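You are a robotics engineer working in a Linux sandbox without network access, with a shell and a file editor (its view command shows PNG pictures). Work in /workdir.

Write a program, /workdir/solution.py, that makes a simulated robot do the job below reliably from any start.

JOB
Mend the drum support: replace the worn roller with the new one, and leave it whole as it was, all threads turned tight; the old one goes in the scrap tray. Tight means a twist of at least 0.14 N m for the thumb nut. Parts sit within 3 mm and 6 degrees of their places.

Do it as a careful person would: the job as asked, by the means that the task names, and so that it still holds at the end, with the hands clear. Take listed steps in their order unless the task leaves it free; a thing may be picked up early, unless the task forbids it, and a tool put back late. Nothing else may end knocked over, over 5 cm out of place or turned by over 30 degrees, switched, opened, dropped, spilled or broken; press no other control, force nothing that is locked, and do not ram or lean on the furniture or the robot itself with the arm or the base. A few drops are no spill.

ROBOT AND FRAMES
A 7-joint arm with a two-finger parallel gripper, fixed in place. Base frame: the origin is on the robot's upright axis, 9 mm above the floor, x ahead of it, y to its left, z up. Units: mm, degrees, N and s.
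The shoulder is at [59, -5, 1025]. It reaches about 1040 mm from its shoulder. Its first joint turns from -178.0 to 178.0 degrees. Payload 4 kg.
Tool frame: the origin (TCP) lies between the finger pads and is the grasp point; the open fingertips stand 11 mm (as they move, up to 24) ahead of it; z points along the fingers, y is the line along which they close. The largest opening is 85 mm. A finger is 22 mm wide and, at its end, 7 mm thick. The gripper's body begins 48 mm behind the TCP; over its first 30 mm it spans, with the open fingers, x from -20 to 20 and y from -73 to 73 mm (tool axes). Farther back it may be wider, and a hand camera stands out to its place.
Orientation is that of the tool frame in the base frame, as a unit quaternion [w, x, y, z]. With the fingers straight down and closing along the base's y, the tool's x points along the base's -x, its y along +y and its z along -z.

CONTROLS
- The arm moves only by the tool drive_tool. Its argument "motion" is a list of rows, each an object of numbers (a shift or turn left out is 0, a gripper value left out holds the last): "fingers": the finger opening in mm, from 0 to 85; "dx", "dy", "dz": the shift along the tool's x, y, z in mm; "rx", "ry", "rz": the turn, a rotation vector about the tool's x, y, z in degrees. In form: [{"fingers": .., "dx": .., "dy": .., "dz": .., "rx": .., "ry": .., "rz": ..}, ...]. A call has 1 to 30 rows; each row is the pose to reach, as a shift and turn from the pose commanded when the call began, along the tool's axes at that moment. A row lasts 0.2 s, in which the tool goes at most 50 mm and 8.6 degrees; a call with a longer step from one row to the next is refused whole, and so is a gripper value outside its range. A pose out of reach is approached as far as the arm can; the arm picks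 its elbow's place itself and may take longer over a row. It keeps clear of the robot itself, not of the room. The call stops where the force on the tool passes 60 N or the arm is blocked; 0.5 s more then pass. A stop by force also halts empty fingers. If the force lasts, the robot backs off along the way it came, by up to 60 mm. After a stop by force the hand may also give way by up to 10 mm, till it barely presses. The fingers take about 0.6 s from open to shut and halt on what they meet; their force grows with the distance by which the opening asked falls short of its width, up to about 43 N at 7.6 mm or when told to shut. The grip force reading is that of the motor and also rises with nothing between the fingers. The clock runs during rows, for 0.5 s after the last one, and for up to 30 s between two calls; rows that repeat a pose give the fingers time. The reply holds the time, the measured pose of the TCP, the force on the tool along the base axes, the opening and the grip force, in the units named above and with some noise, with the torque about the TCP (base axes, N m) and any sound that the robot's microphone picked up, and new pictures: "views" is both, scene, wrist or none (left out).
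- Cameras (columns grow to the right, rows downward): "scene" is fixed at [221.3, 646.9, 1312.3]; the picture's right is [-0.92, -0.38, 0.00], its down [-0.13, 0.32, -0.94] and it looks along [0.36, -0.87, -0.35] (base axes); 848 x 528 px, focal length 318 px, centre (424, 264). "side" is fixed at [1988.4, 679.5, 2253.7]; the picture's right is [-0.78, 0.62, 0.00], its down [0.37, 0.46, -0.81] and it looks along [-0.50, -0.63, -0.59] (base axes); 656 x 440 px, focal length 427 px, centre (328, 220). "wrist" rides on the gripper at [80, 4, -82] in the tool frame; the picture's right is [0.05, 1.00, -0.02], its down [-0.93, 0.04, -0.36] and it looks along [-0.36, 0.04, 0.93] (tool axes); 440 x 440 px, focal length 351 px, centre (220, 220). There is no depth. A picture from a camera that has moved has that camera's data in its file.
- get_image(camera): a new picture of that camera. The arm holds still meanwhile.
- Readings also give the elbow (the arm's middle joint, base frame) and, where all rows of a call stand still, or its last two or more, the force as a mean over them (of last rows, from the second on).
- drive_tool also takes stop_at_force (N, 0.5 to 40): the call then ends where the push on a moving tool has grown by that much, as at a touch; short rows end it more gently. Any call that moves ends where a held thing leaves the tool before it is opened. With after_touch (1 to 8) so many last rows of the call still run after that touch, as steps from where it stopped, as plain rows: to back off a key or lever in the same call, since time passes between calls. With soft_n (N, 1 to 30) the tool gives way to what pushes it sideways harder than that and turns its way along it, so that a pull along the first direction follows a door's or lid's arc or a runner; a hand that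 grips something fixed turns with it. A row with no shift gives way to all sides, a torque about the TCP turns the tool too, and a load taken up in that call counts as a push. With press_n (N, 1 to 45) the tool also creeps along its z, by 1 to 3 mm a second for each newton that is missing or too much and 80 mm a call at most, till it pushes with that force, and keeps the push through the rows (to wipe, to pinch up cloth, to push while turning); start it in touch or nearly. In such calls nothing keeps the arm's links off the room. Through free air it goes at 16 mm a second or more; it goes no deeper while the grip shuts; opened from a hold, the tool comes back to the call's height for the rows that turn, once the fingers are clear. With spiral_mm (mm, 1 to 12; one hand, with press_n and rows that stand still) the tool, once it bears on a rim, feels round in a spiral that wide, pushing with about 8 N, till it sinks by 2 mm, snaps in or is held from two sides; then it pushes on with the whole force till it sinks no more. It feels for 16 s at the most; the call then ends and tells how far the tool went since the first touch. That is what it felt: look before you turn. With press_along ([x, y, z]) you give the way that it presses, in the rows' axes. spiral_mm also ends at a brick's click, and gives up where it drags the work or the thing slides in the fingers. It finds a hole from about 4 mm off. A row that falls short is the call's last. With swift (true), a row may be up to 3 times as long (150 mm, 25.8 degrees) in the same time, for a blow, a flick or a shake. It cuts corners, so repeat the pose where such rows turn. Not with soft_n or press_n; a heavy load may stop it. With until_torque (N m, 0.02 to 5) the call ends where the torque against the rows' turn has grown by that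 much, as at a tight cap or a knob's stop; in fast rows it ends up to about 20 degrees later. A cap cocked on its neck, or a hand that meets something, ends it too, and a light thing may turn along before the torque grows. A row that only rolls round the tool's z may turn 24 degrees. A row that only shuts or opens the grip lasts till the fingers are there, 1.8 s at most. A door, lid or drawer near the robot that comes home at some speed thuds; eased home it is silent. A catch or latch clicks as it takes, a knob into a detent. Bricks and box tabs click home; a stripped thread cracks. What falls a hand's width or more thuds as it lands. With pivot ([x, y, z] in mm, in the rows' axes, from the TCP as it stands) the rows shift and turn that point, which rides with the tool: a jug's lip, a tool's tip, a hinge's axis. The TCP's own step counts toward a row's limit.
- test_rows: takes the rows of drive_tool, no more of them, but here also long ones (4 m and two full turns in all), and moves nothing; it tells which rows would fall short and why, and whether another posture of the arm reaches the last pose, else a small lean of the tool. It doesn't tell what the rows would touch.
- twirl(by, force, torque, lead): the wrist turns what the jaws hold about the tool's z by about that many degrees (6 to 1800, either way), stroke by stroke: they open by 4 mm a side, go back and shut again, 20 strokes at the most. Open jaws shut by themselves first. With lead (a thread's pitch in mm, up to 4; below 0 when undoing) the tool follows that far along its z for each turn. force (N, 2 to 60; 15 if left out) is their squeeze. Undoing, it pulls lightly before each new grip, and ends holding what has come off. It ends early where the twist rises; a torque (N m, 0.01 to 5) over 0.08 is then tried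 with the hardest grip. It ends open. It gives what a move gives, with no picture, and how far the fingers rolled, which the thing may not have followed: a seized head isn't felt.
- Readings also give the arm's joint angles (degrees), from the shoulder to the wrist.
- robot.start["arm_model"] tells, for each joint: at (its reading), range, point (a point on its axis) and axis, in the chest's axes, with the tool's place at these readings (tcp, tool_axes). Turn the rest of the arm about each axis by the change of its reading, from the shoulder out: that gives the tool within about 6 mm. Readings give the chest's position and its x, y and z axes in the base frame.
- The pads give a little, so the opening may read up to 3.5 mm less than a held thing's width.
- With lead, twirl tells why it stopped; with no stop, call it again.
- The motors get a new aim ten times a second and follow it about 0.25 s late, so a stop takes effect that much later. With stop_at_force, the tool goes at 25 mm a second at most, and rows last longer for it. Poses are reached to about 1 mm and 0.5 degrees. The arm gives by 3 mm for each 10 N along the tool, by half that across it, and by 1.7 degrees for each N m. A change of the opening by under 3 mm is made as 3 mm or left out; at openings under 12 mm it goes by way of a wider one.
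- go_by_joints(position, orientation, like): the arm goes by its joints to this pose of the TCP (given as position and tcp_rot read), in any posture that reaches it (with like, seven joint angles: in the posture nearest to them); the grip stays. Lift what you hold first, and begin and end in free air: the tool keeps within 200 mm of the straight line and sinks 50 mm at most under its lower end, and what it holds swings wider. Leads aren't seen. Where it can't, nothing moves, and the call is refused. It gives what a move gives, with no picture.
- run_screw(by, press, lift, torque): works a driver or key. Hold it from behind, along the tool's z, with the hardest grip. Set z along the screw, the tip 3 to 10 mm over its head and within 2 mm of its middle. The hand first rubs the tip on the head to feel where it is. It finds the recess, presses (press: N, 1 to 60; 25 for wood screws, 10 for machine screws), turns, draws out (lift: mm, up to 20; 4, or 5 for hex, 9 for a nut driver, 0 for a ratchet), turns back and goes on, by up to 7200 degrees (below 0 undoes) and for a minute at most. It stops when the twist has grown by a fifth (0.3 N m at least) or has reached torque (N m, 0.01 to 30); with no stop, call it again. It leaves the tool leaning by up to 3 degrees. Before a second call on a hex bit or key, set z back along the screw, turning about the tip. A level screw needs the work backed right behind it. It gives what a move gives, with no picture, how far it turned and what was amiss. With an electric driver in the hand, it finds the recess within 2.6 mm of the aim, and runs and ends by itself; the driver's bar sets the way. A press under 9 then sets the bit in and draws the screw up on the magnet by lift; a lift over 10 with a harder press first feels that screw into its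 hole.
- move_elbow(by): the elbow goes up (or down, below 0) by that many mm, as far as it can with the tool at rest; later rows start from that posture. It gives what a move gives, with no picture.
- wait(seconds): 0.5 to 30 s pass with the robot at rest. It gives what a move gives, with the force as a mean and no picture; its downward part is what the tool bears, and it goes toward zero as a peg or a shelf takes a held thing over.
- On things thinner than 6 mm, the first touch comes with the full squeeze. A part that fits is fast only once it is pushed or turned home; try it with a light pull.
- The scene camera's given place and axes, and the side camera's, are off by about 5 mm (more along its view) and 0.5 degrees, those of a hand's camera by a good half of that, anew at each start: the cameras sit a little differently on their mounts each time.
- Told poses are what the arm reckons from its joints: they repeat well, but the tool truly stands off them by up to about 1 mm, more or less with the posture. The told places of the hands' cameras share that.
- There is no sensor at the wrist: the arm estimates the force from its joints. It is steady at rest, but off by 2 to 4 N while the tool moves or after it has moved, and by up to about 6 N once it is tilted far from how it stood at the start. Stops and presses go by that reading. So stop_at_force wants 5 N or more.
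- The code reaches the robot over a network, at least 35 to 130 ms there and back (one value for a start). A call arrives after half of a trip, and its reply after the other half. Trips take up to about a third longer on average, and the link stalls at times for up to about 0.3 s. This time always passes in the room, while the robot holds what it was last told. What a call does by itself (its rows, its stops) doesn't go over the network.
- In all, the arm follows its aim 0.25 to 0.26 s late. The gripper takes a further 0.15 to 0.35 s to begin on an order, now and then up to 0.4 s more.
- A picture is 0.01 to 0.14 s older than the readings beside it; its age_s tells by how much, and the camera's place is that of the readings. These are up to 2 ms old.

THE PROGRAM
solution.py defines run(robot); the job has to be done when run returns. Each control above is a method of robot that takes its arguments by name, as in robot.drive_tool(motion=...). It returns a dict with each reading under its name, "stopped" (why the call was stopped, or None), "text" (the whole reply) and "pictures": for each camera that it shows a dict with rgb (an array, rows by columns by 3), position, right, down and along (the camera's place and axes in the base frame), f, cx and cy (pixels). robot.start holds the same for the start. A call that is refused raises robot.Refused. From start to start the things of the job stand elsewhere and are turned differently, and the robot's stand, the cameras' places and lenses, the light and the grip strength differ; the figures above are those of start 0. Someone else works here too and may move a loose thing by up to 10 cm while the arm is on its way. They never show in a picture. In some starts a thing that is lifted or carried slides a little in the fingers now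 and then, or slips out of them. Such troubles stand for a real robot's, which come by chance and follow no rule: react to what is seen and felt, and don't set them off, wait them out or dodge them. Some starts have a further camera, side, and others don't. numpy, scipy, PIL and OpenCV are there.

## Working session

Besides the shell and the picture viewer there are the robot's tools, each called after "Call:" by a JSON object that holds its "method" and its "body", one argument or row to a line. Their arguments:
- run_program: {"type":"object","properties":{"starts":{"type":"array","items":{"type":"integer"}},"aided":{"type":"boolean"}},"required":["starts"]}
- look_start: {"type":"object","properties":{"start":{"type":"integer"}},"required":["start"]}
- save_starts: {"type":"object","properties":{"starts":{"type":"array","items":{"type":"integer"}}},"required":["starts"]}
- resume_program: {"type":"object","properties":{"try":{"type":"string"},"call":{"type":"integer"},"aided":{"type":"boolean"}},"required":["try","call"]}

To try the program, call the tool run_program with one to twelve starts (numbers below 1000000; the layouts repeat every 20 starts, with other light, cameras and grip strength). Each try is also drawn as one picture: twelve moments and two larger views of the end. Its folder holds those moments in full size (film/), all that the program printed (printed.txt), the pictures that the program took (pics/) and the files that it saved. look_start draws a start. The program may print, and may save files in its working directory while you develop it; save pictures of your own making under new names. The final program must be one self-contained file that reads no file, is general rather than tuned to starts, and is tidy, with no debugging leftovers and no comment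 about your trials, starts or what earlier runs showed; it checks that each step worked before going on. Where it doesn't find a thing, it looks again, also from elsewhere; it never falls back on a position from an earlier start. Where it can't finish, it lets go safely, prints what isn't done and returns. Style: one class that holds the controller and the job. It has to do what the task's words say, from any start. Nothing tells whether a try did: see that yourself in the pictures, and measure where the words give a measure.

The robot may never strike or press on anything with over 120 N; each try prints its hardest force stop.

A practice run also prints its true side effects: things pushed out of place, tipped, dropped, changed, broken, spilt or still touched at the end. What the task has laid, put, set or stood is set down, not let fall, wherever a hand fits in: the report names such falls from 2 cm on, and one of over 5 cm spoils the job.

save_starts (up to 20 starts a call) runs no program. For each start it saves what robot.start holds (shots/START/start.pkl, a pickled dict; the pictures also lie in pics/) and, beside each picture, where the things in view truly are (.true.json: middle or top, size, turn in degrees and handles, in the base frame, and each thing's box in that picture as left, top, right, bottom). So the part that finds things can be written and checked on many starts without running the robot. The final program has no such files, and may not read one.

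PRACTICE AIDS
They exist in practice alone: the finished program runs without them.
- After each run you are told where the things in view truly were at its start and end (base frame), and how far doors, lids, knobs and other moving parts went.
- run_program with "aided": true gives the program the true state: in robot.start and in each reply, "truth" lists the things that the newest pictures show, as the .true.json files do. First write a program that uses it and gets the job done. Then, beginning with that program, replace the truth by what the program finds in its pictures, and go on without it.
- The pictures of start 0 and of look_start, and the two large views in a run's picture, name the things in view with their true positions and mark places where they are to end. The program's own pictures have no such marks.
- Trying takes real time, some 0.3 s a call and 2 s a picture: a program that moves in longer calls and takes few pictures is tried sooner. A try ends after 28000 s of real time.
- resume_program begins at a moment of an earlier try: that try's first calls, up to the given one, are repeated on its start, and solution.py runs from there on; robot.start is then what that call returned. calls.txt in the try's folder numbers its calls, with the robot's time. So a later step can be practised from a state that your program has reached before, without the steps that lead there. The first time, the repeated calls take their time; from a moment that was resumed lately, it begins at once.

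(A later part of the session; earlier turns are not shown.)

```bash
            self.move(np.r_[self.place[:2], level])

    def travel(self, place, heading, height=TRAVEL, fingers=None):
        """Crosses the work to stand `height` over the board at a place."""
        self.rise()
        heading = self.nearest(heading, self.bearing(place) + np.clip(self.heading - self.bearing(self.place), -10, 10))
        self.move(np.r_[place[:2], self.bracket.place[2] + height], heading, fingers)

    def feel_to(self, level, step=2.0, force=6):
        """Goes up or down to a level, slowly; tells whether something stopped the tool."""
        return not self.glide(np.r_[self.place[:2], level], self.heading, step, stop_at_force=force)

    def centre_on(self, place, yaw=None):
        """Brings the held part, or else the TCP, over a place as exactly as the arm can."""
        for _ in range(4):
            position, axes = self.measured_pose()
            if self.held:
                position, axes = self.carried().place, self.carried().axes
            miss = np.r_[(place - position)[:2], 0]
            twist = 0 if yaw is None else self.nearest(yaw - self.bearing(axes[:, 0]), 0, 180)
            if np.linalg.norm(miss) < 0.2 and abs(twist) < 0.2:
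                return
            self.move(self.place + miss, self.heading + twist)

    def set_fingers(self, opening):
        self.drive([np.zeros(6)], fingers=opening)

    def carried(self):
        """The held part in the base frame."""
        position, axes = self.measured_pose()
        thing = self.thing(self.held.part[0], position + axes @ self.held.place)
        thing.axes = axes @ self.held.axes
        thing.yaw = self.bearing(thing.axes[:, 0])
        return thing

    def note_held(self, part, thing):
        position, axes = self.measured_pose()
        self.held = Record(part=part, place=axes.T @ (thing.place - position), axes=axes.T @ thing.axes)

    def grips(self, kind):
        return -4 < self.reply['gripper_width'] - self.PARTS[kind].width * self.scale < 2.5

    # ------------------------------------------------------------------ camera

    def look(self):
        picture = self.robot.get_image(camera='wrist')['pictures']['wrist']
        rgb = cv2.GaussianBlur(np.asarray(picture['rgb'], np.float32), (0, 0), 0.7)
        red, green, blue = cv2.split(rgb)
        return Record(rgb=rgb, features=np.dstack([rgb.mean(2), 0.7 * (red - blue), green - (red + blue) / 2]),
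                      eye=np.array(picture['position'], float), focal=picture['f'],
                      axes=np.column_stack([picture['right'], picture['down'], picture['along']]),
                      centre=np.array([picture['cx'], picture['cy']]) - 0.5, tool=self.measured_pose(),
                      opening=self.reply['gripper_width'], held=[self.carried()] if self.held else [])

    def look_at(self, place, height, heading=None, ahead=30):
        """A picture from over a place, which then lies `ahead` of the TCP toward the camera."""
        heading = self.bearing(place) + 180 if heading is None else heading
        stand = (place - ahead * self.direction(heading))[:2]
        radius = np.linalg.norm(stand)
        self.travel(stand * np.clip(radius, 380, 740) / radius, heading, height, None if self.held else 85)
        return self.look()

    def camera(self, view, bias=None):
        bias = self.bias if bias is None else bias
        return view.eye + view.axes @ bias[:3], view.axes @ self.rotation(bias[3:])

    def project(self, view, points, bias=None):
        eye, axes = self.camera(view, bias)
        local = (points - eye) @ axes
        return view.centre + view.focal * local[..., :2] / np.maximum(local[..., 2:], 1)

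    @staticmethod
    def sample(image, pixels):
        return cv2.remap(image, pixels.astype(np.float32), None, cv2.INTER_CUBIC, borderMode=cv2.BORDER_REPLICATE)

    def in_sight(self, view, points, covers=()):
        """Which points lie in the picture, hidden neither by the fingers nor by the covering things."""
        eye = self.camera(view)[0]
        pixels = self.project(view, points)
        seen = ((pixels > 4) & (pixels < np.array(view.rgb.shape[1::-1]) - 5)).all(-1)
        depth = points[..., 2:] - eye[2]
        for piece in self.slices(covers):
            crossing = eye + (points - eye) * (piece.middle[2] - eye[2]) / depth
            seen &= (points[..., 2] > piece.middle[2] - 3) | (self.distance(crossing, piece) >= 0)
        position, axes = view.tool
        eye, points = (eye - position) @ axes, (points - position) @ axes
        for x in (11, 0, -11):
            crossing = eye + (points - eye) * (eye[0] - x) / np.maximum(eye[0] - points[..., :1], 1e-3)
            aside, z = np.abs(crossing[..., 1]) - view.opening / 2, crossing[..., 2]
            finger = (aside > -1) & (z < np.where(aside < 12, self.fingertips(view.opening) + 2, -8))
            seen &= ~(finger & (points[..., 0] < x + 1))
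        return seen

    def plan(self, view, image, middle, half, cell):
        """The image redrawn on a level grid round `middle` (columns along x), and where that is in sight."""
        steps = np.arange(-half, half + 1) * float(cell)
        points = middle + np.dstack([*np.meshgrid(steps, steps), np.zeros((len(steps),) * 2)])
        blur = max(0.4 * cell * view.focal / (view.eye[2] - middle[2]), 0.1)
        redrawn = self.sample(cv2.GaussianBlur(image, (0, 0), blur), self.project(view, points))
        return redrawn, self.in_sight(view, points, view.held)

    @staticmethod
    def tint(rgb):
        return (rgb[..., 0] - rgb[..., 2]) / (rgb.sum(-1) + 30)

    def tint_at(self, view, thing, points):
        pixels = self.project(view, thing.place + thing.scale * np.asarray(points)[:, :3] @ thing.axes.T)
        return np.median(self.tint(self.sample(view.rgb, pixels[None])))

    def has_its_colour(self, view, thing):
        part = self.PARTS[thing.kind]
        tint = self.tint_at(view, thing, self.ring(*part.ring, 24)) - self.steel_tint
        self.log('   tint', thing.kind, tint)  #DBG
        return part.tint[0] < tint < part.tint[1]

    # ------------------------------------------------------------------ model fitting

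    def trace(self, view, things, covers, bias, reach):
        """For each model edge point in sight, the picture's edge within `reach` pixels across it."""
        edges = self.edges_of(things)
        facing = ((self.camera(view, bias)[0] - edges[:, :3]) * edges[:, 6:9]).sum(1) >= 0
        index = np.flatnonzero(facing & self.in_sight(view, edges[:, :3], [*things, *covers]))
        if not len(index):
            return Record(index=index, pixels=np.zeros((0, 2)), across=np.zeros((0, 2)), expected=0)
        pixels = self.project(view, edges[index, :3], bias)
        along = self.project(view, edges[index, :3] + 0.1 * edges[index, 3:6], bias) - pixels
        along /= np.linalg.norm(along, axis=1, keepdims=True)
        across = along[:, ::-1] * [-1, 1]
        offsets = np.arange(-reach - 1, reach + 1.01, 0.25)
        grid = pixels[:, None] + offsets[:, None] * across[:, None]
        profile = np.mean([self.sample(view.features, grid + k * along[:, None]) for k in (-1, 0, 1)], axis=0)
        change = profile[:, 4:] - profile[:, :-4]
        change[..., 0] *= edges[index, 9:]
        strength, offsets = np.linalg.norm(change, axis=2), offsets[3:-3]
        before, here, after = strength[:, :-2], strength[:, 1:-1], strength[:, 2:]
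        merit = here * ((here >= before) & (here > after) & (here > 3)) * np.exp(-0.7 * (offsets / reach) ** 2)
        exact = offsets + 0.125 * (before - after) / np.minimum(before - 2 * here + after, -1e-6)
        best = np.arange(len(index)), merit.argmax(1)
        found = merit[best] > 0
        return Record(index=index[found], pixels=(pixels + exact[best][:, None] * across)[found],
                      across=across[found], expected=len(index))

    def fit(self, views, model, guess, spread, covers=(), reaches=(6, 4, 2.5, 1.5, 1.5), bias=None):
        """Adjusts the numbers of `model` (numbers -> things) till its edges lie on those of the views.

        `spread` is how far each number may be off; `bias` (numbers -> camera error) fits the camera too.
        Returns the numbers and, for each view, the share of the expected edges that it bears out.
        """
        guess, spread = np.array(guess, float), np.array(spread, float)
        bias = bias or (lambda _: self.bias)
        unit, state = np.eye(len(guess)), np.zeros(len(guess))

        def misses(at, traces):
            numbers = guess + spread * at
            points = self.edges_of(model(numbers))[:, :3]
            return [((self.project(view, points[t.index], bias(numbers)) - t.pixels) * t.across).sum(1)
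                    for view, t in zip(views, traces)]

        for reach in reaches:
            numbers = guess + spread * state
            traces = [self.trace(view, model(numbers), covers, bias(numbers), reach) for view in views]
            miss = np.concatenate(misses(state, traces))
            slope = np.column_stack([np.concatenate(misses(state + 1e-3 * d, traces)) - miss for d in unit]) / 1e-3
            noise = max(0.35, reach / 5)
            for _ in range(3):
                weighted = slope.T / (9 * (noise ** 2 + miss ** 2))
                change = -np.linalg.solve(weighted @ slope + unit, weighted @ miss + state)
                state, miss = state + change, miss + slope @ change
        support = [(np.abs(miss) < 1).sum() / max(t.expected, 30) for miss, t in zip(misses(state, traces), traces)]
        self.log_fit(views, model(guess + spread * state), traces, bias(guess + spread * state), support)  #DBG
        return guess + spread * state, np.array(support)

    def refine(self, views, thing, spread=(3, 3, 0.01, 3), covers=(), **options):
        """An upright thing with its place and yaw fitted to the views, and its support in the last one."""
        def model(numbers):
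            fitted = self.thing(thing.kind, numbers[:3], numbers[3])
            fitted.edges = thing.edges
            return [fitted]

        spread = [*spread[:3], spread[3] if thing.kind == 'bar' else 0]
        numbers, support = self.fit(views, model, [*thing.place, thing.yaw], spread, covers, **options)
        return model(numbers)[0], support[-1]

    def candidates(self, view, things, middle, radius, cell, yaws, count=4):
        """The likeliest places and yaws, within `radius` of `middle`, of things modelled round the origin."""
        edges = self.edges_of(things)
        edges = edges[[self.gap(point, things, point[2] + 3) >= 0 for point in edges[:, :3]]]
        extent = int(np.hypot(*edges[:, :2].T).max() / cell) + 2
        half = int(radius / cell)
        levels = np.round(edges[:, 2] / (5 * cell))
        layers = []
        for level in np.unique(levels):
            layer = edges[levels == level]
            plan, seen = self.plan(view, view.features, middle + layer[:, 2].mean() * self.UP, half + extent, cell)
            slope = (cv2.Sobel(plan, -1, 1, 0) + 1j * cv2.Sobel(plan, -1, 0, 1)) / 8
            grain = -seen.astype(float) * (slope ** 2).sum(2) / ((np.abs(slope) ** 2).sum(2) + 25)
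            layers.append((layer, cv2.GaussianBlur(np.dstack([grain.real, grain.imag]).astype(np.float32), (0, 0), 0.6)))
        best, best_yaw = np.full((2, 2 * half + 1, 2 * half + 1), -np.inf)
        for yaw in yaws:
            turn, score = np.exp(1j * np.radians(yaw)), 0
            for layer, grain in layers:
                spots = np.round(layer[:, :2] @ [1, 1j] * turn / cell) + extent * (1 + 1j)
                wanted = (layer[:, 3:5] @ [1, 1j] * turn) ** 2
                template = np.zeros((2 * extent + 1, 2 * extent + 1, 2), np.float32)
                np.add.at(template, (spots.imag.astype(int), spots.real.astype(int)), np.c_[wanted.real, wanted.imag])
                score = score + cv2.matchTemplate(grain, template, cv2.TM_CCORR) / len(edges)
            best_yaw[score > best] = yaw
            best = np.maximum(best, score)
        found = []
        while len(found) < count and best.max() > 0.15:
            row, column = np.unravel_index(best.argmax(), best.shape)
            found.append((middle + cell * np.array([column - half, row - half, 0]), best_yaw[row, column]))
            self.log('   candidate', things[0].kind, *found[-1], best.max())  #DBG
            cv2.circle(best, (int(column), int(row)), int(15 / cell), 0, -1)
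        return found

    # ------------------------------------------------------------------ finding the bracket

    def whole_bracket(self, numbers, scale=None, nut_rises=None):
        """The untouched bracket at a place and yaw; the bar, and nuts of unknown height, only cover."""
        plate = self.thing('plate', numbers[:3], numbers[3], scale)
        rollers = [self.seated(('new roller', end), 0, plate) for end in (-1, 1)]
        nuts = [self.seated(('nut', end), rise, plate) for end, rise in zip((-1, 1), nut_rises or (0, 0))]
        covers = [self.seated(part, 0, plate) for part in (('bar', 0), ('spacer', -1), ('spacer', 1))]
        for thing in covers + ([] if nut_rises else nuts):
            thing.edges = thing.edges[:0]
        return [plate] + rollers + nuts + covers

    def spot_bracket(self, view, middles, radius, cell, yaws):
        """Place and yaw of the untouched bracket as this one picture shows it, or None."""
        fits = [self.fit([view], self.whole_bracket, [*place, yaw], (8, 8, 15, 3), reaches=(5, 4, 3, 2, 1.5))
                for middle in middles
                for place, yaw in self.candidates(view, self.whole_bracket(np.zeros(4)), middle, radius, cell, yaws, 2)]
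        merits = [support[0] * min(1, 1.3 * self.in_sight(view, self.edges_of(self.whole_bracket(numbers))[:, :3]).mean())
                  for numbers, support in fits]
        self.log('  spot bracket', np.array(merits), fits[np.argmax(merits)][0] if fits else None)  #DBG
        return fits[np.argmax(merits)][0] if fits and max(merits) > 0.6 else None

    def sweep(self):
        """Looks round from high up, and yields each place and yaw at which the bracket seems to be."""
        first = self.bearing(self.place)
        others = sorted((first + turn for turn in (-70, -35, 35, 70) if abs(first + turn) < 100), key=abs)
        for radius in (540, 620):
            for azimuth in [first] + others:
                out = self.direction(azimuth)
                winding = 180 if self.heading > self.bearing(self.place) else -180
                self.move(radius * out + (max(self.BENCH_LEVELS) + 320) * self.UP, azimuth + winding, 85)
                middles = [(radius + 30) * out + level * self.UP for level in self.BENCH_LEVELS]
                view = self.look()
                numbers = self.spot_bracket(view, middles, 260, 3.5, range(0, 180, 3))
                if numbers is not None:
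                    yield view, numbers

    def reconcile(self, sightings):
        """Camera error, bracket pose and scale that agree with what each picture alone shows."""
        seen = [(view, self.project(view, self.edges_of(self.whole_bracket(numbers))[::12, :3]))
                for view, numbers in sightings]
        guess = np.r_[np.zeros(6), sightings[-1][1], self.scale]
        spread = np.array([3, 3, 3, 0.4, 0.4, 0.4, 30, 30, 30, 5, 0.03])

        def misses(numbers):
            points = self.edges_of(self.whole_bracket(numbers[6:10], numbers[10]))[::12, :3]
            return np.concatenate([(self.project(view, points, numbers[:6]) - pixels).ravel() / 3
                                   for view, pixels in seen] + [(numbers - guess) / spread])

        return least_squares(misses, guess, x_scale=spread).x

    def measure_bracket(self, view, numbers):
        """Looks at the bracket from three sides to fix its pose, its scale and the camera's error."""
        numbers[3] = yaw = self.nearest(numbers[3], self.bearing(numbers) - 90, 180)
        sightings = [(view, numbers)]
        self.bracket = self.thing('plate', numbers[:3], yaw)
        stations = [(180, 220, 0), (180, 140, -15), (90, 220, 0), (90, 135, 0), (0, 135, -15), (0, 220, 0)]
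        mirrored = self.heading < self.bearing(self.place)
        for turn, height, ahead in stations:
            view = self.look_at(self.bracket.place, height, yaw + (180 - turn if mirrored else turn), ahead)
            numbers = self.spot_bracket(view, [self.bracket.place], 30, 2.5, yaw + np.arange(-4, 5, 2))
            if numbers is None:
                return None
            sightings.append((view, numbers))
            joint = self.reconcile(sightings)
            self.bracket = self.thing('plate', joint[6:9], joint[9])
        views = [view for view, _ in sightings[1:]]
        self.log(' reconciled', joint)  #DBG
        joint, support = self.fit(views, lambda n: self.whole_bracket(n[6:10], n[10], list(n[11:])), [*joint, 1, 1],
                                  (3, 3, 3, 0.4, 0.4, 0.4, 3, 3, 1, 1, 0.01, 2, 2),
                                  reaches=(6, 5, 4, 3, 2, 1.5, 1.5), bias=lambda n: n[:6])
        self.log(' calibrated', joint, support)  #DBG
        if support.min() < 0.55:
            return None
        self.bias, self.scale = joint[:6], joint[10]
        self.bracket = self.thing('plate', joint[6:9], joint[9])
        return views, joint[11:]

    def find_bracket(self):
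        """Finds the bracket and tells its worn end by the tyre's colour. Returns the views taken."""
        measured = next(filter(None, (self.measure_bracket(*sighting) for sighting in self.sweep())), None)
        if not measured:
            raise RuntimeError('the drum support was not found')
        views, rises = measured
        tyre = [(x, y, 20) for x in (-8, -4, 0, 4, 8) for y in (-23, 23)]
        tints = [np.median([self.tint_at(view, self.seated(('new roller', end)), tyre) for view in views])
                 for end in (-1, 1)]
        steel = [(x, y, 4.7) for x in range(-30, 31, 10) for y in (-34, 34)]
        self.steel_tint = np.median([self.tint_at(view, self.bracket, steel) for view in views])
        self.log(' tints', np.array(tints), self.steel_tint)  #DBG
        if tints[0] > tints[1]:
            self.bracket, rises = self.thing('plate', self.bracket.place, self.bracket.yaw + 180), rises[::-1]
        self.mounted = {('new roller', -1): 0, ('worn roller', 1): 0, ('spacer', -1): 0, ('spacer', 1): 0,
                        ('bar', 0): 0, ('nut', -1): rises[0], ('nut', 1): rises[1]}
        return views

    def touch_bracket(self):
        """Feels the top of the bar's rib, to tie the camera's heights to those of the fingertips."""
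        bar = self.seated(('bar', 0))
        self.travel(bar.place, self.nearest(bar.yaw, self.heading, 180), fingers=0)
        view = self.track_bracket()
        bar = self.seated(('bar', 0))
        expected = bar.place[2] + self.PARTS['bar'].height * self.scale + self.fingertips(0)
        self.move(np.r_[bar.place[:2], expected + 14])
        if not self.feel_to(expected - 14, step=1):
            raise RuntimeError('the bar was not felt where it was seen')
        error = (self.place[2] - expected) * self.UP
        self.log(' touch error', error[2], self.reply['wrist_force'])  #DBG
        self.bracket.place += error
        self.bias[:3] += view.axes.T @ error
        self.rise()

    def fit_bracket(self, view, place, yaw):
        """Fits the bracket in its present state, with the heights of its nuts; keeps the fit if it is good."""
        nuts = [part for part in self.mounted if part[0] == 'nut']
        centred = [part for part in (('new roller', -1), ('worn roller', 1)) if part in self.mounted]

        def model(numbers):
            plate = self.thing('plate', numbers[:3], numbers[3])
            rises = {**self.mounted, **dict(zip(nuts, numbers[4:]))}
            things = {part: self.seated(part, rise, plate) for part, rise in rises.items()}
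            for part in set(things) - set(nuts + centred):
                things[part].edges = things[part].edges[:0]
            return [plate, *things.values()]

        guess = [*place, yaw] + [self.mounted[nut] for nut in nuts]
        numbers, support = self.fit([view], model, guess, [2, 2, 0.01, 1] + [1.5] * len(nuts), view.held)
        self.log('  bracket', numbers - guess, numbers[4:], support)  #DBG
        if support[0] < 0.55:
            return False
        self.bracket = self.thing('plate', numbers[:3], numbers[3])
        self.mounted.update(zip(nuts, numbers[4:]))
        return True

    def track_bracket(self):
        """Updates the bracket's pose from here, or finds it anew from above. Returns the view from here."""
        view = self.look()
        if self.fit_bracket(view, self.bracket.place, self.bracket.yaw):
            return view
        place, yaw = self.bracket.place, self.bracket.yaw
        for turn in (180, 120, 240):
            wide = self.look_at(place, self.OVERVIEW, self.bearing(place) + turn, 50)
            origin = self.thing('plate', np.zeros(3))
            model = [origin] + [self.seated(part, rise, origin) for part, rise in self.mounted.items()]
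            if any(self.fit_bracket(wide, *found)
                   for found in self.candidates(wide, model, place, 140, 2.5, yaw + np.arange(-46, 47, 2))):
                return None
        raise RuntimeError('the drum support was lost from sight')

    def stand_over(self, part, heading, level, fingers=None):
        """Brings the tool, or what it holds, over a part's seat, checked by a picture from there."""
        for _ in range(4):
            seat = self.seated(part)
            if part[0] == 'bar':
                heading = self.nearest(seat.yaw, heading, 180)
            if np.linalg.norm((seat.place - self.place)[:2]) > 6:
                self.travel(seat.place, heading, fingers=fingers)
                heading = self.heading
            self.move(np.r_[self.place[:2], level], heading, fingers)
            view = self.track_bracket()
            if view and np.linalg.norm(self.seated(part).place - seat.place) < 4:
                return view
        raise RuntimeError('the drum support does not stay in place')

    # ------------------------------------------------------------------ finding the other things

    def map_board(self, views, half=130, cell=4):
        """Maps how far each spot round the bracket is from anything that is not bare board."""
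        middle, wood = self.bracket.place.copy(), np.zeros((2 * half + 1,) * 2, bool)
        steps = np.arange(-half, half + 1) * float(cell)
        points = middle + np.dstack([*np.meshgrid(steps, steps), np.zeros(wood.shape)])
        beside = np.abs(self.gap(points, [self.bracket]) - 25) < 15
        for view in views:
            rgb, seen = self.plan(view, view.rgb, middle, half, cell)
            if (beside & seen).sum() > 50:
                usual = np.median(rgb[beside & seen], axis=0)
                yellow = (rgb[..., 1] - rgb[..., 2]) / (rgb.sum(2) + 1) > 0.5 * (usual[1] - usual[2]) / usual.sum()
                wood |= seen & yellow & (self.tint(rgb) > 0.65 * self.tint(usual)) & (rgb.sum(2) > 0.6 * usual.sum())
        _, labels = cv2.connectedComponents(cv2.morphologyEx(wood.astype(np.uint8), cv2.MORPH_OPEN, np.ones((5, 5))))
        bare = np.isin(labels, labels[beside & (labels > 0)]).astype(np.uint8)
        self.board = Record(points=points, cell=cell, room=cell * cv2.distanceTransform(bare, cv2.DIST_L2, 5))
        self.log_image('board', np.minimum(self.board.room * 3 + bare * 60, 255))  #DBG

    def room_at(self, points):
        cells = np.round((points - self.board.points[0, 0]) / self.board.cell).astype(int)
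        cells = np.clip(cells, 0, len(self.board.room) - 1)
        return self.board.room[cells[..., 1], cells[..., 0]]

    def lookouts(self):
        """Places along the board from over which all of it is seen."""
        return [self.bracket.place + self.bracket.axes @ [x, y, 0]
                for x, y in ((200, 0), (-200, 0), (0, 0), (380, 0), (-380, 0), (200, 90), (200, -90), (-200, 90), (-200, -90))]

    def spot_tray(self, view, half=150, cell=2):
        """The red tray as this picture shows it and whether all of it is in sight, or None."""
        middle = np.r_[view.tool[0][:2], self.bracket.place[2] + 26]
        rgb, seen = self.plan(view, view.rgb, middle, half, cell)
        red, green, blue = cv2.split(rgb)
        mask = seen & (red - green > 0.3 * red + 8) & (red - green > 2.5 * np.abs(green - blue))
        mask = cv2.morphologyEx(mask.astype(np.uint8), cv2.MORPH_CLOSE, np.ones((3, 3)))
        border = cv2.dilate((~seen).astype(np.uint8), np.ones((5, 5)), borderValue=1)
        outlines = cv2.findContours(mask, cv2.RETR_EXTERNAL, cv2.CHAIN_APPROX_NONE)[0]
        for outline in sorted(outlines, key=cv2.contourArea, reverse=True):
            (column, row), sides, angle = cv2.minAreaRect(outline)
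            place = np.r_[middle[:2] + cell * (np.array([column, row]) - half), self.bracket.place[2]]
            by_board = self.room_at(place + self.ring(85, 0, 16)[:, :3]).max() > 0
            if by_board and 20 < cell * min(sides) < 115 and 50 < cell * max(sides) < 145:
                whole = cell * min(sides) > 68 and not border[outline[:, 0, 1], outline[:, 0, 0]].any()
                self.log('  tray', place, cell * np.array(sides), angle, whole)  #DBG
                return self.thing('tray', place, angle + (90 if sides[0] < sides[1] else 0)), whole
        return None

    def find_tray(self):
        for place in ([self.tray.place] if self.tray else []) + self.lookouts():
            for ahead in (60, 80, 40):
                found = self.spot_tray(self.look_at(place, self.OVERVIEW, self.bearing(place), ahead))
                if not found:
                    break
                self.tray, whole = found
                if whole and np.linalg.norm(self.tray.place - place) < 40:
                    return
                place = self.tray.place
        raise RuntimeError('the scrap tray was not found')

    def spot_part(self, view, part, middle, radius):
        """The loose, upright part within `radius` of `middle` as this picture shows it, or None."""
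        kind = part[0]
        others = [thing for thing in self.known_things(but=part) if thing.kind not in ('plate', 'tray')]
        cell, yaws = (2.0, range(0, 180, 2)) if kind == 'bar' else (1.2, [0])
        best, best_merit = None, 0
        for place, yaw in self.candidates(view, [self.thing(kind, np.zeros(3))], middle, radius, cell, yaws, 6):
            if self.gap(place, others) < 4:
                continue
            thing, support = self.refine([view], self.thing(kind, place, yaw), (3, 3, 3, 3), reaches=(4, 2.5, 1.5, 1.5))
            in_sight = self.in_sight(view, self.edges_of([thing])[:, :3], view.held).mean()
            merit = support - np.linalg.norm(place - middle) / 2000
            self.log('  spot', kind, thing.place, thing.yaw, support, in_sight)  #DBG
            if support > 0.6 and in_sight > 0.6 and merit > best_merit and self.has_its_colour(view, thing):
                best, best_merit = thing, merit
        return best

    def find_part(self, part):
        """Looks for a loose part from high up: where it was last, then all along the board."""
        last = self.loose.pop(part, None)
        for place in ([last.place] if last else []) + self.lookouts():
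            place = np.r_[place[:2], self.bracket.place[2]]
            thing = self.spot_part(self.look_at(place, self.OVERVIEW), part, place, 220)
            if thing:
                self.loose[part] = self.thing(part[0], thing.place, self.nearest(thing.yaw, last.yaw if last else 0, 180))
                return
        raise RuntimeError(f'the {part[0]} was not found')

    def survey(self, views):
        """Maps the free board and notes where the tray and the new roller are."""
        wide = [(place, self.look_at(place, self.OVERVIEW, ahead=0)) for place in self.lookouts()[1::-1]]
        self.map_board(views + [view for _, view in wide])
        roller = ('new roller', 1)
        for place, view in wide:
            self.tray = self.tray or (self.spot_tray(view) or [None])[0]
            thing = self.spot_part(view, roller, place, 220)
            if thing:
                self.loose[roller] = thing
        if not self.tray:
            self.find_tray()
        if roller not in self.loose:
            self.find_part(roller)

    # ------------------------------------------------------------------ room for the hand

    def open_width(self, kind):
        return self.PARTS[kind].width * self.scale + 13

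    def hand_room(self, kind, places, heading, things):
        """Clearance of the open hand, down at the board round a part, from the things and the leaflet."""
        ahead, aside = self.direction(heading), self.direction(heading + 90)
        half, board = self.open_width(kind) / 2, self.bracket.place[2]
        camera = places + 80 * ahead
        gaps = [self.gap(camera, things, board + 65) - 35]
        for offset, radius, height in ((half + 3, 12, 0), (half + 18, 16, 24), (45 + half / 4, 18, 48)):
            gaps += [self.gap(places + side * offset * aside, things, board + height) - radius for side in (-1, 1)]
        outward = self.direction(self.nearest(self.bracket.yaw + 90, self.bearing(self.bracket.place), 180))
        past_the_board = (ahead @ outward > 0.4) & (self.room_at(camera) == 0)
        return np.where(past_the_board, -50, np.min(gaps, axis=0))

    def grasp_heading(self, part):
        """The heading that leaves the hand most room round a loose part, for the least rolling."""
        thing = self.loose[part]
        headings = thing.yaw + np.arange(0, 360, 180 if part[0] == 'bar' else 15)
        things = self.known_things(but=part)
        return max(headings, key=lambda heading: min(self.hand_room(part[0], thing.place, heading, things), 20)
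                   - abs(self.nearest(heading, self.bearing(thing.place)) - self.heading) / 100)

    def free_spot(self, part):
        """The best place on the bare board for a part, and the heading to set it down with."""
        kind, things = part[0], self.known_things(but=part)
        if kind != 'bar' and ('bar', 0) in self.mounted:
            things.append(self.thing('bar', *self.free_spot(('bar', 0))))
        places = self.board.points[::2, ::2][self.board.room[::2, ::2] > 12]
        places = places[np.abs(np.hypot(*places[:, :2].T) - 585) < self.UPRIGHT_REACH - 585]
        if kind == 'bar':
            headings, spine, radius = self.bracket.yaw + np.arange(-20, 21, 10), np.linspace(-76, 76, 9), 14
        else:
            headings, spine, radius = self.bracket.yaw + np.arange(0, 360, 30), [0], self.PARTS[kind].width / 2
        neighbours = [thing for other, thing in self.loose.items() if other != part]
        way = np.linalg.norm(places - self.seated(part).place, axis=1)
        choices = []
        for heading in headings:
            body = places[:, None] + np.outer(spine, self.direction(heading))
            room = np.min([self.room_at(body) + 5, self.gap(body, things) - 5, self.gap(body, neighbours) - 20], axis=(0, 2))
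            room = np.minimum(room - radius, self.hand_room(kind, places, heading, things) + 5)
            merit = np.minimum(room, 25) - way / 40 - abs(self.nearest(heading, self.bearing(self.place)) - self.heading) / 200
            choices += [(merit[k], room[k], places[k], heading) for k in np.argsort(merit)[-1:]]
        _, room, place, heading = max(choices, key=lambda choice: choice[0], default=(0, 0, None, None))
        self.log('  free spot', part, place, heading, room)  #DBG
        if room <= 0:
            raise RuntimeError(f'there is no room on the board for the {kind}')
        return place, heading

    # ------------------------------------------------------------------ handling parts

    def let_go(self):
        """Opens the fingers round the held part, and returns it as it then stands."""
        thing, self.held = self.carried(), None
        self.set_fingers(self.open_width(thing.kind))
        return self.thing(thing.kind, thing.place, thing.yaw)

    def still_held(self):
        """Tells whether the part is still in the fingers; if not, notes where to look for it."""
        if self.held and not self.grips(self.held.part[0]):
            part = self.held.part
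            self.log(' LOST', part, self.reply['gripper_width'])  #DBG
            self.loose[part] = self.let_go()
            self.loose[part].place[2] = self.bracket.place[2]
        return self.held is not None

    def grasp(self, part, thing):
        """Lowers the open fingers round a part from straight above and shuts them; tells whether they hold it."""
        kind = part[0]
        level = thing.place[2] + self.grip_height(kind)
        lean = self.attitude(thing.place, self.heading)[:, 2]
        place = thing.place - lean * (self.grip_height(kind) - self.PARTS[kind].height / 2)
        self.move(np.r_[place[:2], self.place[2]], self.nearest(thing.yaw, self.heading, 180) if kind == 'bar' else None)
        if self.feel_to(level, step=5) and self.feel_to(level) and self.place[2] > level + 2:
            self.log(' blocked', self.place[2] - level)  #DBG
            return False
        self.centre_on(place, thing.yaw if kind == 'bar' else None)
        self.set_fingers(0)
        self.log(' grasp', part, self.reply['gripper_width'] - self.PARTS[kind].width * self.scale)  #DBG
        if not self.grips(kind):
            self.set_fingers(self.open_width(kind))
            return False
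        self.note_held(part, thing)
        return True

    def pick_up(self, part):
        """Finds a loose part, grips it and measures how it sits in the fingers."""
        kind, board = part[0], self.bracket.place[2]
        for _ in range(6):
            last, heading = self.loose[part], self.grasp_heading(part)
            above = self.look_at(last.place, self.TRAVEL + (40 if kind == 'bar' else 0), heading, 40)
            thing = self.spot_part(above, part, np.r_[last.place[:2], board], 60)
            if not thing:
                self.find_part(part)
                continue
            self.loose[part] = thing = self.thing(kind, thing.place, self.nearest(thing.yaw, last.yaw, 180))
            if np.linalg.norm((thing.place - last.place)[:2]) > 15:
                continue
            self.travel(thing.place, heading, fingers=self.open_width(kind))
            self.move(np.r_[thing.place[:2], board + 68])
            thing, support = self.refine([above, self.look()], thing, (3, 3, 5, 3), reaches=(8, 6, 4, 2.5, 1.5, 1.5))
            self.log(' pick', part, thing.place, thing.place[2] - board, thing.yaw, support)  #DBG
            if support > 0.5 and self.grasp(part, thing):
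                self.log('  in hand before', self.held.place)  #DBG
                thing, support = self.refine([self.look()], thing, (1, 1, 0.01, 2), reaches=(3, 2, 1.5, 1.5))
                self.note_held(part, thing)
                self.log('  in hand', self.held.place, self.bearing(self.held.axes[:, 0]), support)  #DBG
                del self.loose[part]
                self.rise()
                if self.still_held():
                    return
        raise RuntimeError(f'the {kind} could not be picked up')

    def set_down(self, place, heading):
        """Lowers the held part at a place till it bears, and lets go; not so if it bears too high."""
        self.travel(place, heading)
        if not self.still_held():
            return False
        part = self.held.part
        self.centre_on(place)
        level = self.place[2] + place[2] - self.carried().place[2]
        self.move(np.r_[self.place[:2], level + 40])
        if not self.feel_to(level + 8, step=5) or self.place[2] > level + 14:
            self.feel_to(level - 14, step=1.2, force=5)
        self.log(' set down', part, self.place[2] - level, self.reply['wrist_force'])  #DBG
        if not self.still_held() or self.place[2] > level + 14:
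            return False
        self.loose[part] = self.let_go()
        self.rise()
        return True

    def park(self):
        """Sets the held part down on a free spot of the board."""
        for _ in range(4):
            place, heading = self.free_spot(self.held.part)
            if self.held.part[0] == 'bar':
                heading += self.heading - self.carried().yaw
            if self.set_down(place, heading) or not self.held:
                return
            self.board.room[np.linalg.norm(self.board.points - place, axis=2) < 60] = 0
        raise RuntimeError(f'the {self.held.part[0]} could not be set down')

    def clear_level(self, kind):
        """Level of the TCP at which a gripped part is just clear of the studs."""
        return self.bracket.place[2] + self.STUD_TOP * self.scale + self.grip_height(kind) + 8

    def draw_off(self, part):
        """Lifts the gripped part off its stud; if it binds, puts it back and tells so."""
        start, level = self.place[2], self.clear_level(part[0])
        if all(self.feel_to(level, step=4, force=7) for _ in range(2)) or not self.grips(part[0]):
            self.log(' binds', part, self.place[2] - start, self.reply['wrist_force'])  #DBG
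            if self.grips(part[0]):
                self.feel_to(start)
            self.let_go()
            return False
        del self.mounted[part]
        self.rise()
        return True

    def take_off(self, part):
        """Takes the bar, the spacer or the roller off the bracket."""
        kind = part[0]
        for _ in range(5):
            heading = self.nearest(self.bracket.yaw, self.bearing(self.bracket.place))
            self.stand_over(part, heading, self.clear_level(kind), self.open_width(kind))
            if self.grasp(part, self.seated(part)) and self.draw_off(part):
                return
        raise RuntimeError(f'the {kind} could not be taken off')

    def sits_as_gripped(self, view):
        thing = self.carried()
        fitted, support = self.refine([view], thing, (3, 3, 0.01, 3))
        self.log('  in hand now', (fitted.place - thing.place) @ self.axes, fitted.yaw - thing.yaw, support)  #DBG
        return support > 0.5 and np.linalg.norm(fitted.place - thing.place) < 0.5

    def lower_onto_stud(self, part, rise):
        """Lowers the held part to `rise` over its seat, feeling round for the way where it is stopped."""
        seat = self.seated(part, rise)
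        yaw = seat.yaw if part[0] == 'bar' else None
        offsets = [np.zeros(3)] * 2 + [*self.ring(0.9, 0, 6)[:, :3], *self.ring(1.8, 0, 10)[:, :3]]
        for offset in offsets:
            self.centre_on(seat.place + offset, yaw)
            level = self.place[2] + seat.place[2] - self.carried().place[2]
            if self.place[2] < level + 20 or not self.feel_to(level + 4, step=2.5):
                self.feel_to(level - 4, step=1.2)
            short = self.carried().place[2] - seat.place[2]
            self.log(' lower', part, offset[:2], 'short', short, (self.carried().place - seat.place)[:2], self.reply['wrist_force'])  #DBG
            if not self.grips(part[0]):
                return False
            if short < 2.5:
                return True
            self.move(self.place + 3 * self.UP)
        return False

    def bring_to_stud(self, part, rise=0.0):
        """Fetches a loose part and slides it on to its stud, where it stays in the fingers."""
        kind = part[0]
        for _ in range(6):
            self.pick_up(part)
            azimuth = self.bearing(self.seated(part).place)
            heading = self.bracket.yaw + (self.heading - self.carried().yaw if kind == 'bar' else 0)
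            heading = azimuth + self.STROKE / 2 if kind == 'nut' else self.nearest(heading, azimuth)
            view = self.stand_over(part, heading, self.clear_level(kind))
            if self.grips(kind) and self.sits_as_gripped(view) and self.lower_onto_stud(part, rise):
                self.mounted[part] = rise
                return
            self.rise()
            if self.still_held():
                self.park()
        raise RuntimeError(f'the {kind} could not be put on')

    def put_on(self, part):
        self.bring_to_stud(part)
        self.let_go()
        self.rise()

    # ------------------------------------------------------------------ thumb nuts

    def grip_nut(self, nut, heading, firm):
        """Measures the nut's height and grips it; the light grip slips before the bracket would turn."""
        level = self.seated(nut, self.mounted[nut]).place[2] + self.grip_height('nut')
        for _ in range(3):
            near = np.linalg.norm(self.place - np.r_[self.seated(nut).place[:2], level]) < 6
            self.stand_over(nut, heading, level if near else self.clear_level('nut'), self.open_width('nut'))
            thing = self.seated(nut, self.mounted[nut])
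            level = thing.place[2] + self.grip_height('nut')
            self.centre_on(thing.place)
            if self.place[2] > level + 3:
                self.feel_to(level, step=5)
                continue
            self.set_fingers(0 if firm else self.PARTS['nut'].width * self.scale - 6)
            if self.grips('nut'):
                self.note_held(nut, thing)
                return
        raise RuntimeError('a thumb nut could not be gripped')

    def turn_nut(self, nut, angle, press):
        """Turns the gripped nut (clockwise above zero), following its thread."""
        rise = np.clip(self.mounted[nut] - angle / 360 * self.PITCH * self.scale, 0, self.THREAD * self.scale)
        self.roll(angle, press, self.mounted[nut] - rise)
        self.log(' turned', nut, angle, 'from rise', self.mounted[nut], self.reply['wrist_force'], self.reply['wrist_torque'][2], self.reply['stopped'])  #DBG
        self.mounted[nut] = rise

    def unscrew(self, nut):
        """Undoes a nut stroke by stroke and lifts it off."""
        before = np.inf
        for _ in range(16):
            stuck = self.mounted[nut] < 0.5 or self.mounted[nut] < before + 0.3
            self.grip_nut(nut, self.bearing(self.seated(nut).place) - self.STROKE / 2, stuck)
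            before, weight = self.mounted[nut], self.reply['wrist_force'][2]
            left = (self.THREAD - before / self.scale) / self.PITCH * 360
            if left > self.STROKE - 90:
                self.turn_nut(nut, -min(self.STROKE, left - 140), 0)
            else:
                self.turn_nut(nut, -self.STROKE, -1)
                self.move(self.place + 3 * self.UP)
                self.log(' pull', self.reply['wrist_force'][2] - weight)  #DBG
                if self.reply['wrist_force'][2] < weight - 3:
                    self.move(self.place - 4 * self.UP)
                elif self.draw_off(nut):
                    return
            if self.held:
                self.let_go()
        raise RuntimeError('a thumb nut could not be undone')

    def bears_twist(self, nut):
        """Tries the nut with short firm turns; the twist is the drop of the torque as the fingers open."""
        heading = self.bearing(self.seated(nut).place) - 60
        for attempt in range(7):
            self.grip_nut(nut, heading - 11 * attempt, True)
            self.turn_nut(nut, 11, 0.8)
            torque = self.reply['wrist_torque'][2]
            self.let_go()
            self.log(' twist', torque - self.reply['wrist_torque'][2])  #DBG
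            if torque - self.reply['wrist_torque'][2] > self.TIGHT:
                return True
        return False

    def screw_on(self, nut):
        """Starts a nut on its stud, runs it down and checks that it is both home and tight."""
        self.bring_to_stud(nut, self.THREAD * self.scale)
        left = self.THREAD / self.PITCH * 360
        for _ in range(12):
            angle = np.clip(left + 40, 120, self.STROKE)
            self.turn_nut(nut, angle, 0.8)
            self.let_go()
            left -= angle
            if left < 0 and self.bears_twist(nut):
                if self.mounted[nut] < 1.2:
                    self.rise()
                    return
            self.grip_nut(nut, self.bearing(self.seated(nut).place) + self.STROKE / 2, False)
            left = max(left, (self.mounted[nut] / self.scale - 0.6) / self.PITCH * 360)
        raise RuntimeError('a thumb nut could not be tightened')

    # ------------------------------------------------------------------ the job

    def remove(self, part):
        """Takes a part off the bracket and parks it on the board."""
        if part[0] == 'nut':
            self.unscrew(part)
        else:
            self.take_off(part)
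        if self.still_held():
            self.park()

    def lies_in_tray(self, part):
        self.find_tray()
        thing = self.spot_part(self.look(), part, self.tray.place + 4 * self.UP, 60)
        if thing:
            self.loose[part] = thing
        return bool(thing) and (np.abs((thing.place - self.tray.place) @ self.tray.axes)[:2] < (35, 22)).all()

    def scrap(self, part):
        """Takes the worn roller off and sets it down in the tray."""
        self.take_off(part)
        for _ in range(4):
            if not self.still_held():
                self.pick_up(part)
            self.find_tray()
            heading = self.nearest(self.tray.yaw + 90, self.bearing(self.bracket.place) + 180, 180)
            self.set_down(self.tray.place + 4 * self.UP, heading)
            if not self.held and self.lies_in_tray(part):
                return
        raise RuntimeError('the worn roller could not be set down in the tray')

    def prepare(self):
        views = self.find_bracket()
        self.touch_bracket()
        self.survey(views)

    def withdraw(self):
        """Sets down whatever is still held and takes the hand clear of the work."""
        try:
            if self.held and self.held.part in self.mounted:
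                self.let_go()
            if self.still_held():
                self.park()
            if self.bracket:
                self.rise(self.TRAVEL + 80)
        except (RuntimeError, self.robot.Refused) as trouble:
            print(f'The hand could not be taken clear: {trouble}.')

    def run(self):
        steps = [
            ('find the work', self.prepare),
            ('undo the first nut', self.remove, ('nut', -1)),
            ('undo the second nut', self.remove, ('nut', 1)),
            ('take off the bar', self.remove, ('bar', 0)),
            ('take off the spacer', self.remove, ('spacer', 1)),
            ('scrap the worn roller', self.scrap, ('worn roller', 1)),
            ('fit the new roller', self.put_on, ('new roller', 1)),
            ('refit the spacer', self.put_on, ('spacer', 1)),
            ('refit the bar', self.put_on, ('bar', 0)),
            ('tighten the first nut', self.screw_on, ('nut', 1)),
            ('tighten the second nut', self.screw_on, ('nut', -1)),
        ]
        try:
            while steps:
                _, action, *arguments = steps[0]
                self.log('STEP', steps[0][0])  #DBG
                action(*arguments)
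                steps.pop(0)
            print('The roller is replaced, both nuts are tight and the worn roller is in the tray.')
        except (RuntimeError, self.robot.Refused) as trouble:
            print(f"Stopped: {trouble}. Not done: {', '.join(step[0] for step in steps)}.")
        self.withdraw()


def run(robot):
    DrumSupportRepair(robot).run()
EOF
cat > dev/wrap.py <<'EOF'


# ---- development wrapper
import pickle, traceback, os
np.set_printoptions(precision=2, suppress=True, linewidth=200)
class Spy:
    def __init__(s, robot):
        s.r = robot; s.Refused = robot.Refused; s.start = robot.start; s.calls = [('start', {}, s.slim(robot.start))]; s.f = open('log.txt', 'w'); s.truth = None; s.clock = 0
    def slim(s, r):
        r = dict(r)
        r['pictures'] = {k: {**p, 'rgb': cv2.imencode('.png', np.asarray(p['rgb']))[1]} for k, p in (r.get('pictures') or {}).items() if k == 'wrist'}
        return r
    def __getattr__(s, name):
        def call(**kw):
            r = getattr(s.r, name)(**kw); s.calls.append((name, kw, s.slim(r))); s.clock = r.get('clock', s.clock)
            odd = [l for l in r['text'].split('\n') if any(w in l for w in ('sound', 'heard', 'thud', 'short'))]
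            if (r.get('stopped') and 'stop_at_force' not in kw) or odd or (r.get('stopped') and 'left' in r['stopped']): print(len(s.calls) - 1, '!!', r.get('stopped'), odd, file=s.f)
            return r
        return call
def fmt(a):
    if isinstance(a, (float, np.floating)): return '%.2f' % a
    return str(a)
def _log(self, *a):
    print(len(self.robot.calls) - 1, 't%.0f' % self.robot.clock, *map(fmt, a), file=self.robot.f); self.robot.f.flush()
DrumSupportRepair.log = _log
DrumSupportRepair.log_fit = lambda *a: None
DrumSupportRepair.log_image = lambda self, n, im: cv2.imwrite('dbg_' + n + '.png', np.asarray(im, np.uint8))
def run(robot):
    spy = Spy(robot)
    try:
        DrumSupportRepair(spy).run()
    except Exception:
        print(traceback.format_exc()[-900:])
    finally:
        pickle.dump(spy.calls, open('log.pkl', 'wb')); spy.f.close()
EOF
cat > dev/build.sh <<'EOF'
#!/bin/sh
cd /workdir
if [ "$1" = final ]; then grep -v '#DBG' dev/main.py > solution.py; else cat dev/main.py dev/wrap.py > solution.py; fi
python -m py_compile solution.py && wc -l solution.py
EOF
chmod +x dev/build.sh && dev/build.sh
cat > dev/t1.py <<'EOF'
import sys,os,time,pickle; sys.path.insert(0,'/workdir')
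from solution import *
os.chdir('/tmp')
V=len(sys.argv)>1
DrumSupportRepair.log=lambda s,*a: print(*map(fmt,a)) if V and 'candidate' not in a[0] else None
class Fake:
    Refused=KeyError
    def get_image(s,camera): return s.cur
boards=[]
for st in [int(a) for a in sys.argv[1:]] or [20,21,22,24,25,26,27,28,29,30,31,32]:
    l=pickle.load(open(f'/workdir/data/cal_{st}.pkl','rb')); f=Fake(); f.start=l[0]; j=DrumSupportRepair(f)
    br=[t for t in l[0]['truth'] if t['name']=='roller bracket'][0]; tr=np.r_[br['centre'][:2],br['foot_top_z'][0],br['yaw']]
    def view(k): f.cur=j.reply=l[k]; return j.look()
    t=time.time(); S=[]
    for k in (1,2):
        v=view(k); out=j.direction(j.bearing(v.tool[0]))
        n=j.spot_bracket(v,[570*out+z*j.UP for z in j.BENCH_LEVELS],260,3.5,range(0,180,3))
        if n is not None: n[3]=j.nearest(n[3],tr[3],180); S=[(v,n)]
        print(st,k,None if n is None else n-tr,'%.1fs'%(time.time()-t),end=' | ')
    place=S[0][1][:3] if S else tr[:3]
    for k in range(3,9):
        v=view(k); n=j.spot_bracket(v,[place],30,2.5,tr[3]+np.arange(-4,5,2))
        if n is None: print('FAIL',k); continue
        S.append((v,n)); joint=j.reconcile(S); place=joint[6:9]
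    views=[v for v,_ in S[-6:]]
    x,sup=j.fit(views, lambda n: j.whole_bracket(n[6:10], n[10], list(n[11:])), [*joint, 1, 1],(3, 3, 3, 0.4, 0.4, 0.4, 3, 3, 1, 1, 0.01, 2, 2),reaches=(6, 5, 4, 3, 2, 1.5, 1.5), bias=lambda n: n[:6])
    print('\n   ',x[6:10]-tr,'L%.1f'%(x[10]*250-br['size'][0]),x[11:],sup,'%.1fs'%(time.time()-t))
    j.bias,j.scale=x[:6],x[10]; j.bracket=j.thing('plate',x[6:9],x[9]); j.map_board(views+[view(1),view(2)]); boards.append(cv2.imread('dbg_board.png'))
    j.mounted = {('new roller', -1): 0, ('worn roller', 1): 0, ('bar', 0): 0}
    for k in (1,2):
        v=view(k); a=j.spot_tray(v); b=j.spot_part(v,('new roller',1),np.r_[v.tool[0][:2],x[8]],220)
        print('    ',a and (a[0].place,a[1]), b and b.place,end='')
    print('  truth',[(t['name'],t['centre'][:2]) for t in l[0]['truth'] if t['name']=='scrap tray' or t['name']=='new roller' and t['centre'][2]<tr[2]+15],'%.1fs'%(time.time()-t))
if len(boards)==12: cv2.imwrite('/tmp/m.png',np.vstack([np.hstack(boards[i:i+6]) for i in (0,6)]))
EOF
python dev/t1.py 21 && python dev/t1.py
```

```text
1115 solution.py
  spot bracket [1.   0.47 1.   0.46 1.   0.34] [ 404.18 -316.35  733.33   92.29]
21 1 [ 0.18  0.65 -1.67  0.29] 2.0s |   spot bracket [0.42 0.35 0.33 0.28 0.36 0.24] [431.97 -88.54 715.35  75.34]
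21 2 None 4.0s |   spot bracket [0.98 0.38] [ 403.58 -317.53  734.79  -87.75]
  spot bracket [0.97 0.35] [ 403.36 -317.85  735.48  -87.7 ]
  spot bracket [0.99 0.3 ] [ 405.28 -317.4   735.32  -87.7 ]
  spot bracket [1.   0.47] [ 404.94 -317.65  734.95  -87.76]
  spot bracket [0.99 0.47] [ 403.56 -315.99  734.39  -87.7 ]
  spot bracket [0.99 0.28] [ 403.74 -315.66  735.26  -87.73]

    [0.39 0.18 1.5  0.78] L-0.3 [ 2.43 -0.21] [0.93 0.93 0.87 0.98 0.97 0.96] 5.5s
  tray [ 429.98 -504.28  736.5 ] [105.6   21.05] 37.87 False
  spot new roller [ 399.13 -218.97  736.01] 0.00 0.39 1.00
  spot new roller [ 430.63 -419.26  736.73] 0.00 0.30 1.00
     (array([ 429.98, -504.28,  736.5 ]), False) None  spot new roller [448.66 -24.65 735.55] 0.00 1.00 1.00
   tint new roller 0.11
  spot new roller [439.62 -16.33 735.69] 0.00 0.37 1.00
  spot new roller [461.9  -26.92 736.92] 0.00 0.44 1.00
     None None  truth [('new roller', [450.0, -24.0])] 6.0s
20 1 [ 0.35 -2.54 13.39  0.29] 2.1s | 20 2 [-2.28  5.62 13.46  0.25] 4.2s | 
    [-0.29  0.42  1.82  0.3 ] L-0.6 [-0.18  0.49] [0.94 0.94 0.95 0.99 0.99 0.95] 5.7s
     (array([729.35,  -7.69, 735.82]), False) None     None [677.29 144.73 735.62]  truth [('new roller', [678.0, 144.0])] 6.4s
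21 1 [ 0.18  0.65 -1.67  0.29] 2.1s | 21 2 None 4.3s | 
    [0.39 0.18 1.5  0.78] L-0.3 [ 2.43 -0.21] [0.93 0.93 0.87 0.98 0.97 0.96] 5.8s
     (array([ 429.98, -504.28,  736.5 ]), False) None     None None  truth [('new roller', [450.0, -24.0])] 6.2s
22 1 [-2.92  1.34 -9.96  0.65] 2.2s | 22 2 [  2.49  -6.86 -11.68   0.75] 4.3s | 
    [-0.28  0.24  0.98  0.48] L-1.0 [1.14 1.48] [0.96 0.94 0.91 0.98 0.97 0.97] 5.9s
     None None     None [403.74 446.96 754.05]  truth [('new roller', [404.0, 448.0])] 6.4s
24 1 [ 4.18 -4.25 12.05  0.35] 2.2s | 24 2 [ 0.87  5.2  11.89  0.3 ] 4.4s | 
    [-0.36 -0.05  0.7   0.39] L0.6 [ 0.28 -0.43] [0.95 0.88 0.96 0.97 0.99 0.96] 6.1s
     None None     None [355.85 344.53 748.27]  truth [('new roller', [356.0, 345.0])] 6.6s
25 1 [ 1.31 -0.86  9.92 -0.03] 2.2s | 25 2 [ 2.08  5.37  9.33 -0.  ] 4.6s | 
    [-0.76  1.    0.22  0.45] L0.9 [-0.31 -0.22] [0.95 0.9  0.94 0.99 0.98 0.96] 6.3s
     (array([ 517.59, -339.14,  743.22]), True) None     (array([ 517.96, -293.62,  743.22]), False) [543.75  42.96 742.66]  truth [('new roller', [545.0, 42.0]), ('scrap tray', [517.0, -341.0])] 7.0s
26 1 [-3.46  2.27 -7.05 -0.28] 2.3s | 26 2 [ 0.94 -3.3  -5.66 -0.24] 4.7s | 
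    [-1.42  0.85  2.42 -0.19] L0.3 [1.41 1.54] [0.94 0.94 0.95 0.96 0.97 0.93] 6.3s
     (array([656.23, 171.09, 740.42]), False) None     None None  truth [('new roller', [320.0, 533.0]), ('scrap tray', [676.0, 175.0])] 6.9s
27 1 [ 2.97 -6.4  14.45 -0.03] 2.3s | 27 2 None 4.6s | 
    [ 0.98 -0.13  0.36  0.52] L-1.0 [1.13 0.09] [0.96 0.86 0.89 0.98 0.97 0.95] 6.3s
     None None     None [486.28 366.32 749.08]  truth [('new roller', [486.0, 367.0])] 6.9s
28 1 [-1.33  6.28 -2.59  0.13] 2.2s | 28 2 [-2.09  1.4  -4.73  0.23] 4.4s | 
    [-0.53 -0.26  2.18  0.62] L-0.2 [-0.13 -0.31] [0.96 0.91 0.94 0.97 0.99 0.96] 6.0s
     (array([708.49, 162.76, 755.18]), False) None     (array([679.64, 206.56, 755.18]), False) [378.06 473.13 755.27]  truth [('new roller', [379.0, 473.0])] 6.4s
29 1 [-3.86  3.29 -7.62 -0.17] 2.2s | 29 2 [ 1.24 -4.61 -8.31 -0.17] 4.3s | FAIL 4

    [-0.21 -0.28  3.16 -0.37] L-0.8 [0.73 0.35] [0.97 0.95 0.95 0.96 0.87 0.95] 6.0s
     (array([672.  , 102.79, 737.16]), False) None     None [406.84 493.31 737.61]  truth [('new roller', [406.0, 493.0]), ('scrap tray', [715.0, 110.0])] 6.5s
30 1 [ 4.17  3.05  1.52 -0.22] 2.2s | 30 2 [ 2.93  2.66  4.26 -0.19] 4.3s | 
    [ 0.14 -0.55  3.38  0.71] L0.4 [0.7  0.85] [0.9  0.85 0.86 0.96 0.76 0.97] 5.9s
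     (array([461.5 , 519.9 , 739.38]), False) None     None [ 35.86 584.68 738.19]  truth [('new roller', [37.0, 586.0])] 6.3s
31 1 [ 3.16  2.38  2.02 -0.1 ] 2.2s | 31 2 [-1.18  4.47  1.17 -0.08] 4.5s | 
    [ 0.52  0.85 -2.58 -0.28] L-0.6 [-0.1   1.39] [0.95 0.92 0.95 0.97 0.98 0.92] 6.2s
     (array([649.31,  70.67, 731.42]), False) None     (array([607.04, 111.39, 731.42]), False) [368.26 460.82 731.16]  truth [('new roller', [367.0, 459.0]), ('scrap tray', [656.0, 75.0])] 6.6s
32 1 None 2.4s | 32 2 [-5.64 -3.86  6.79 -0.22] 4.9s | 
    [-0.43 -0.78 -2.95  0.09] L-0.9 [0.2 1.5] [0.96 0.93 0.94 0.97 0.97 0.97] 6.7s
     (array([681.09, 161.98, 747.05]), False) None     None [375.22 366.74 747.23]  truth [('new roller', [375.0, 367.0])] 7.3s
```

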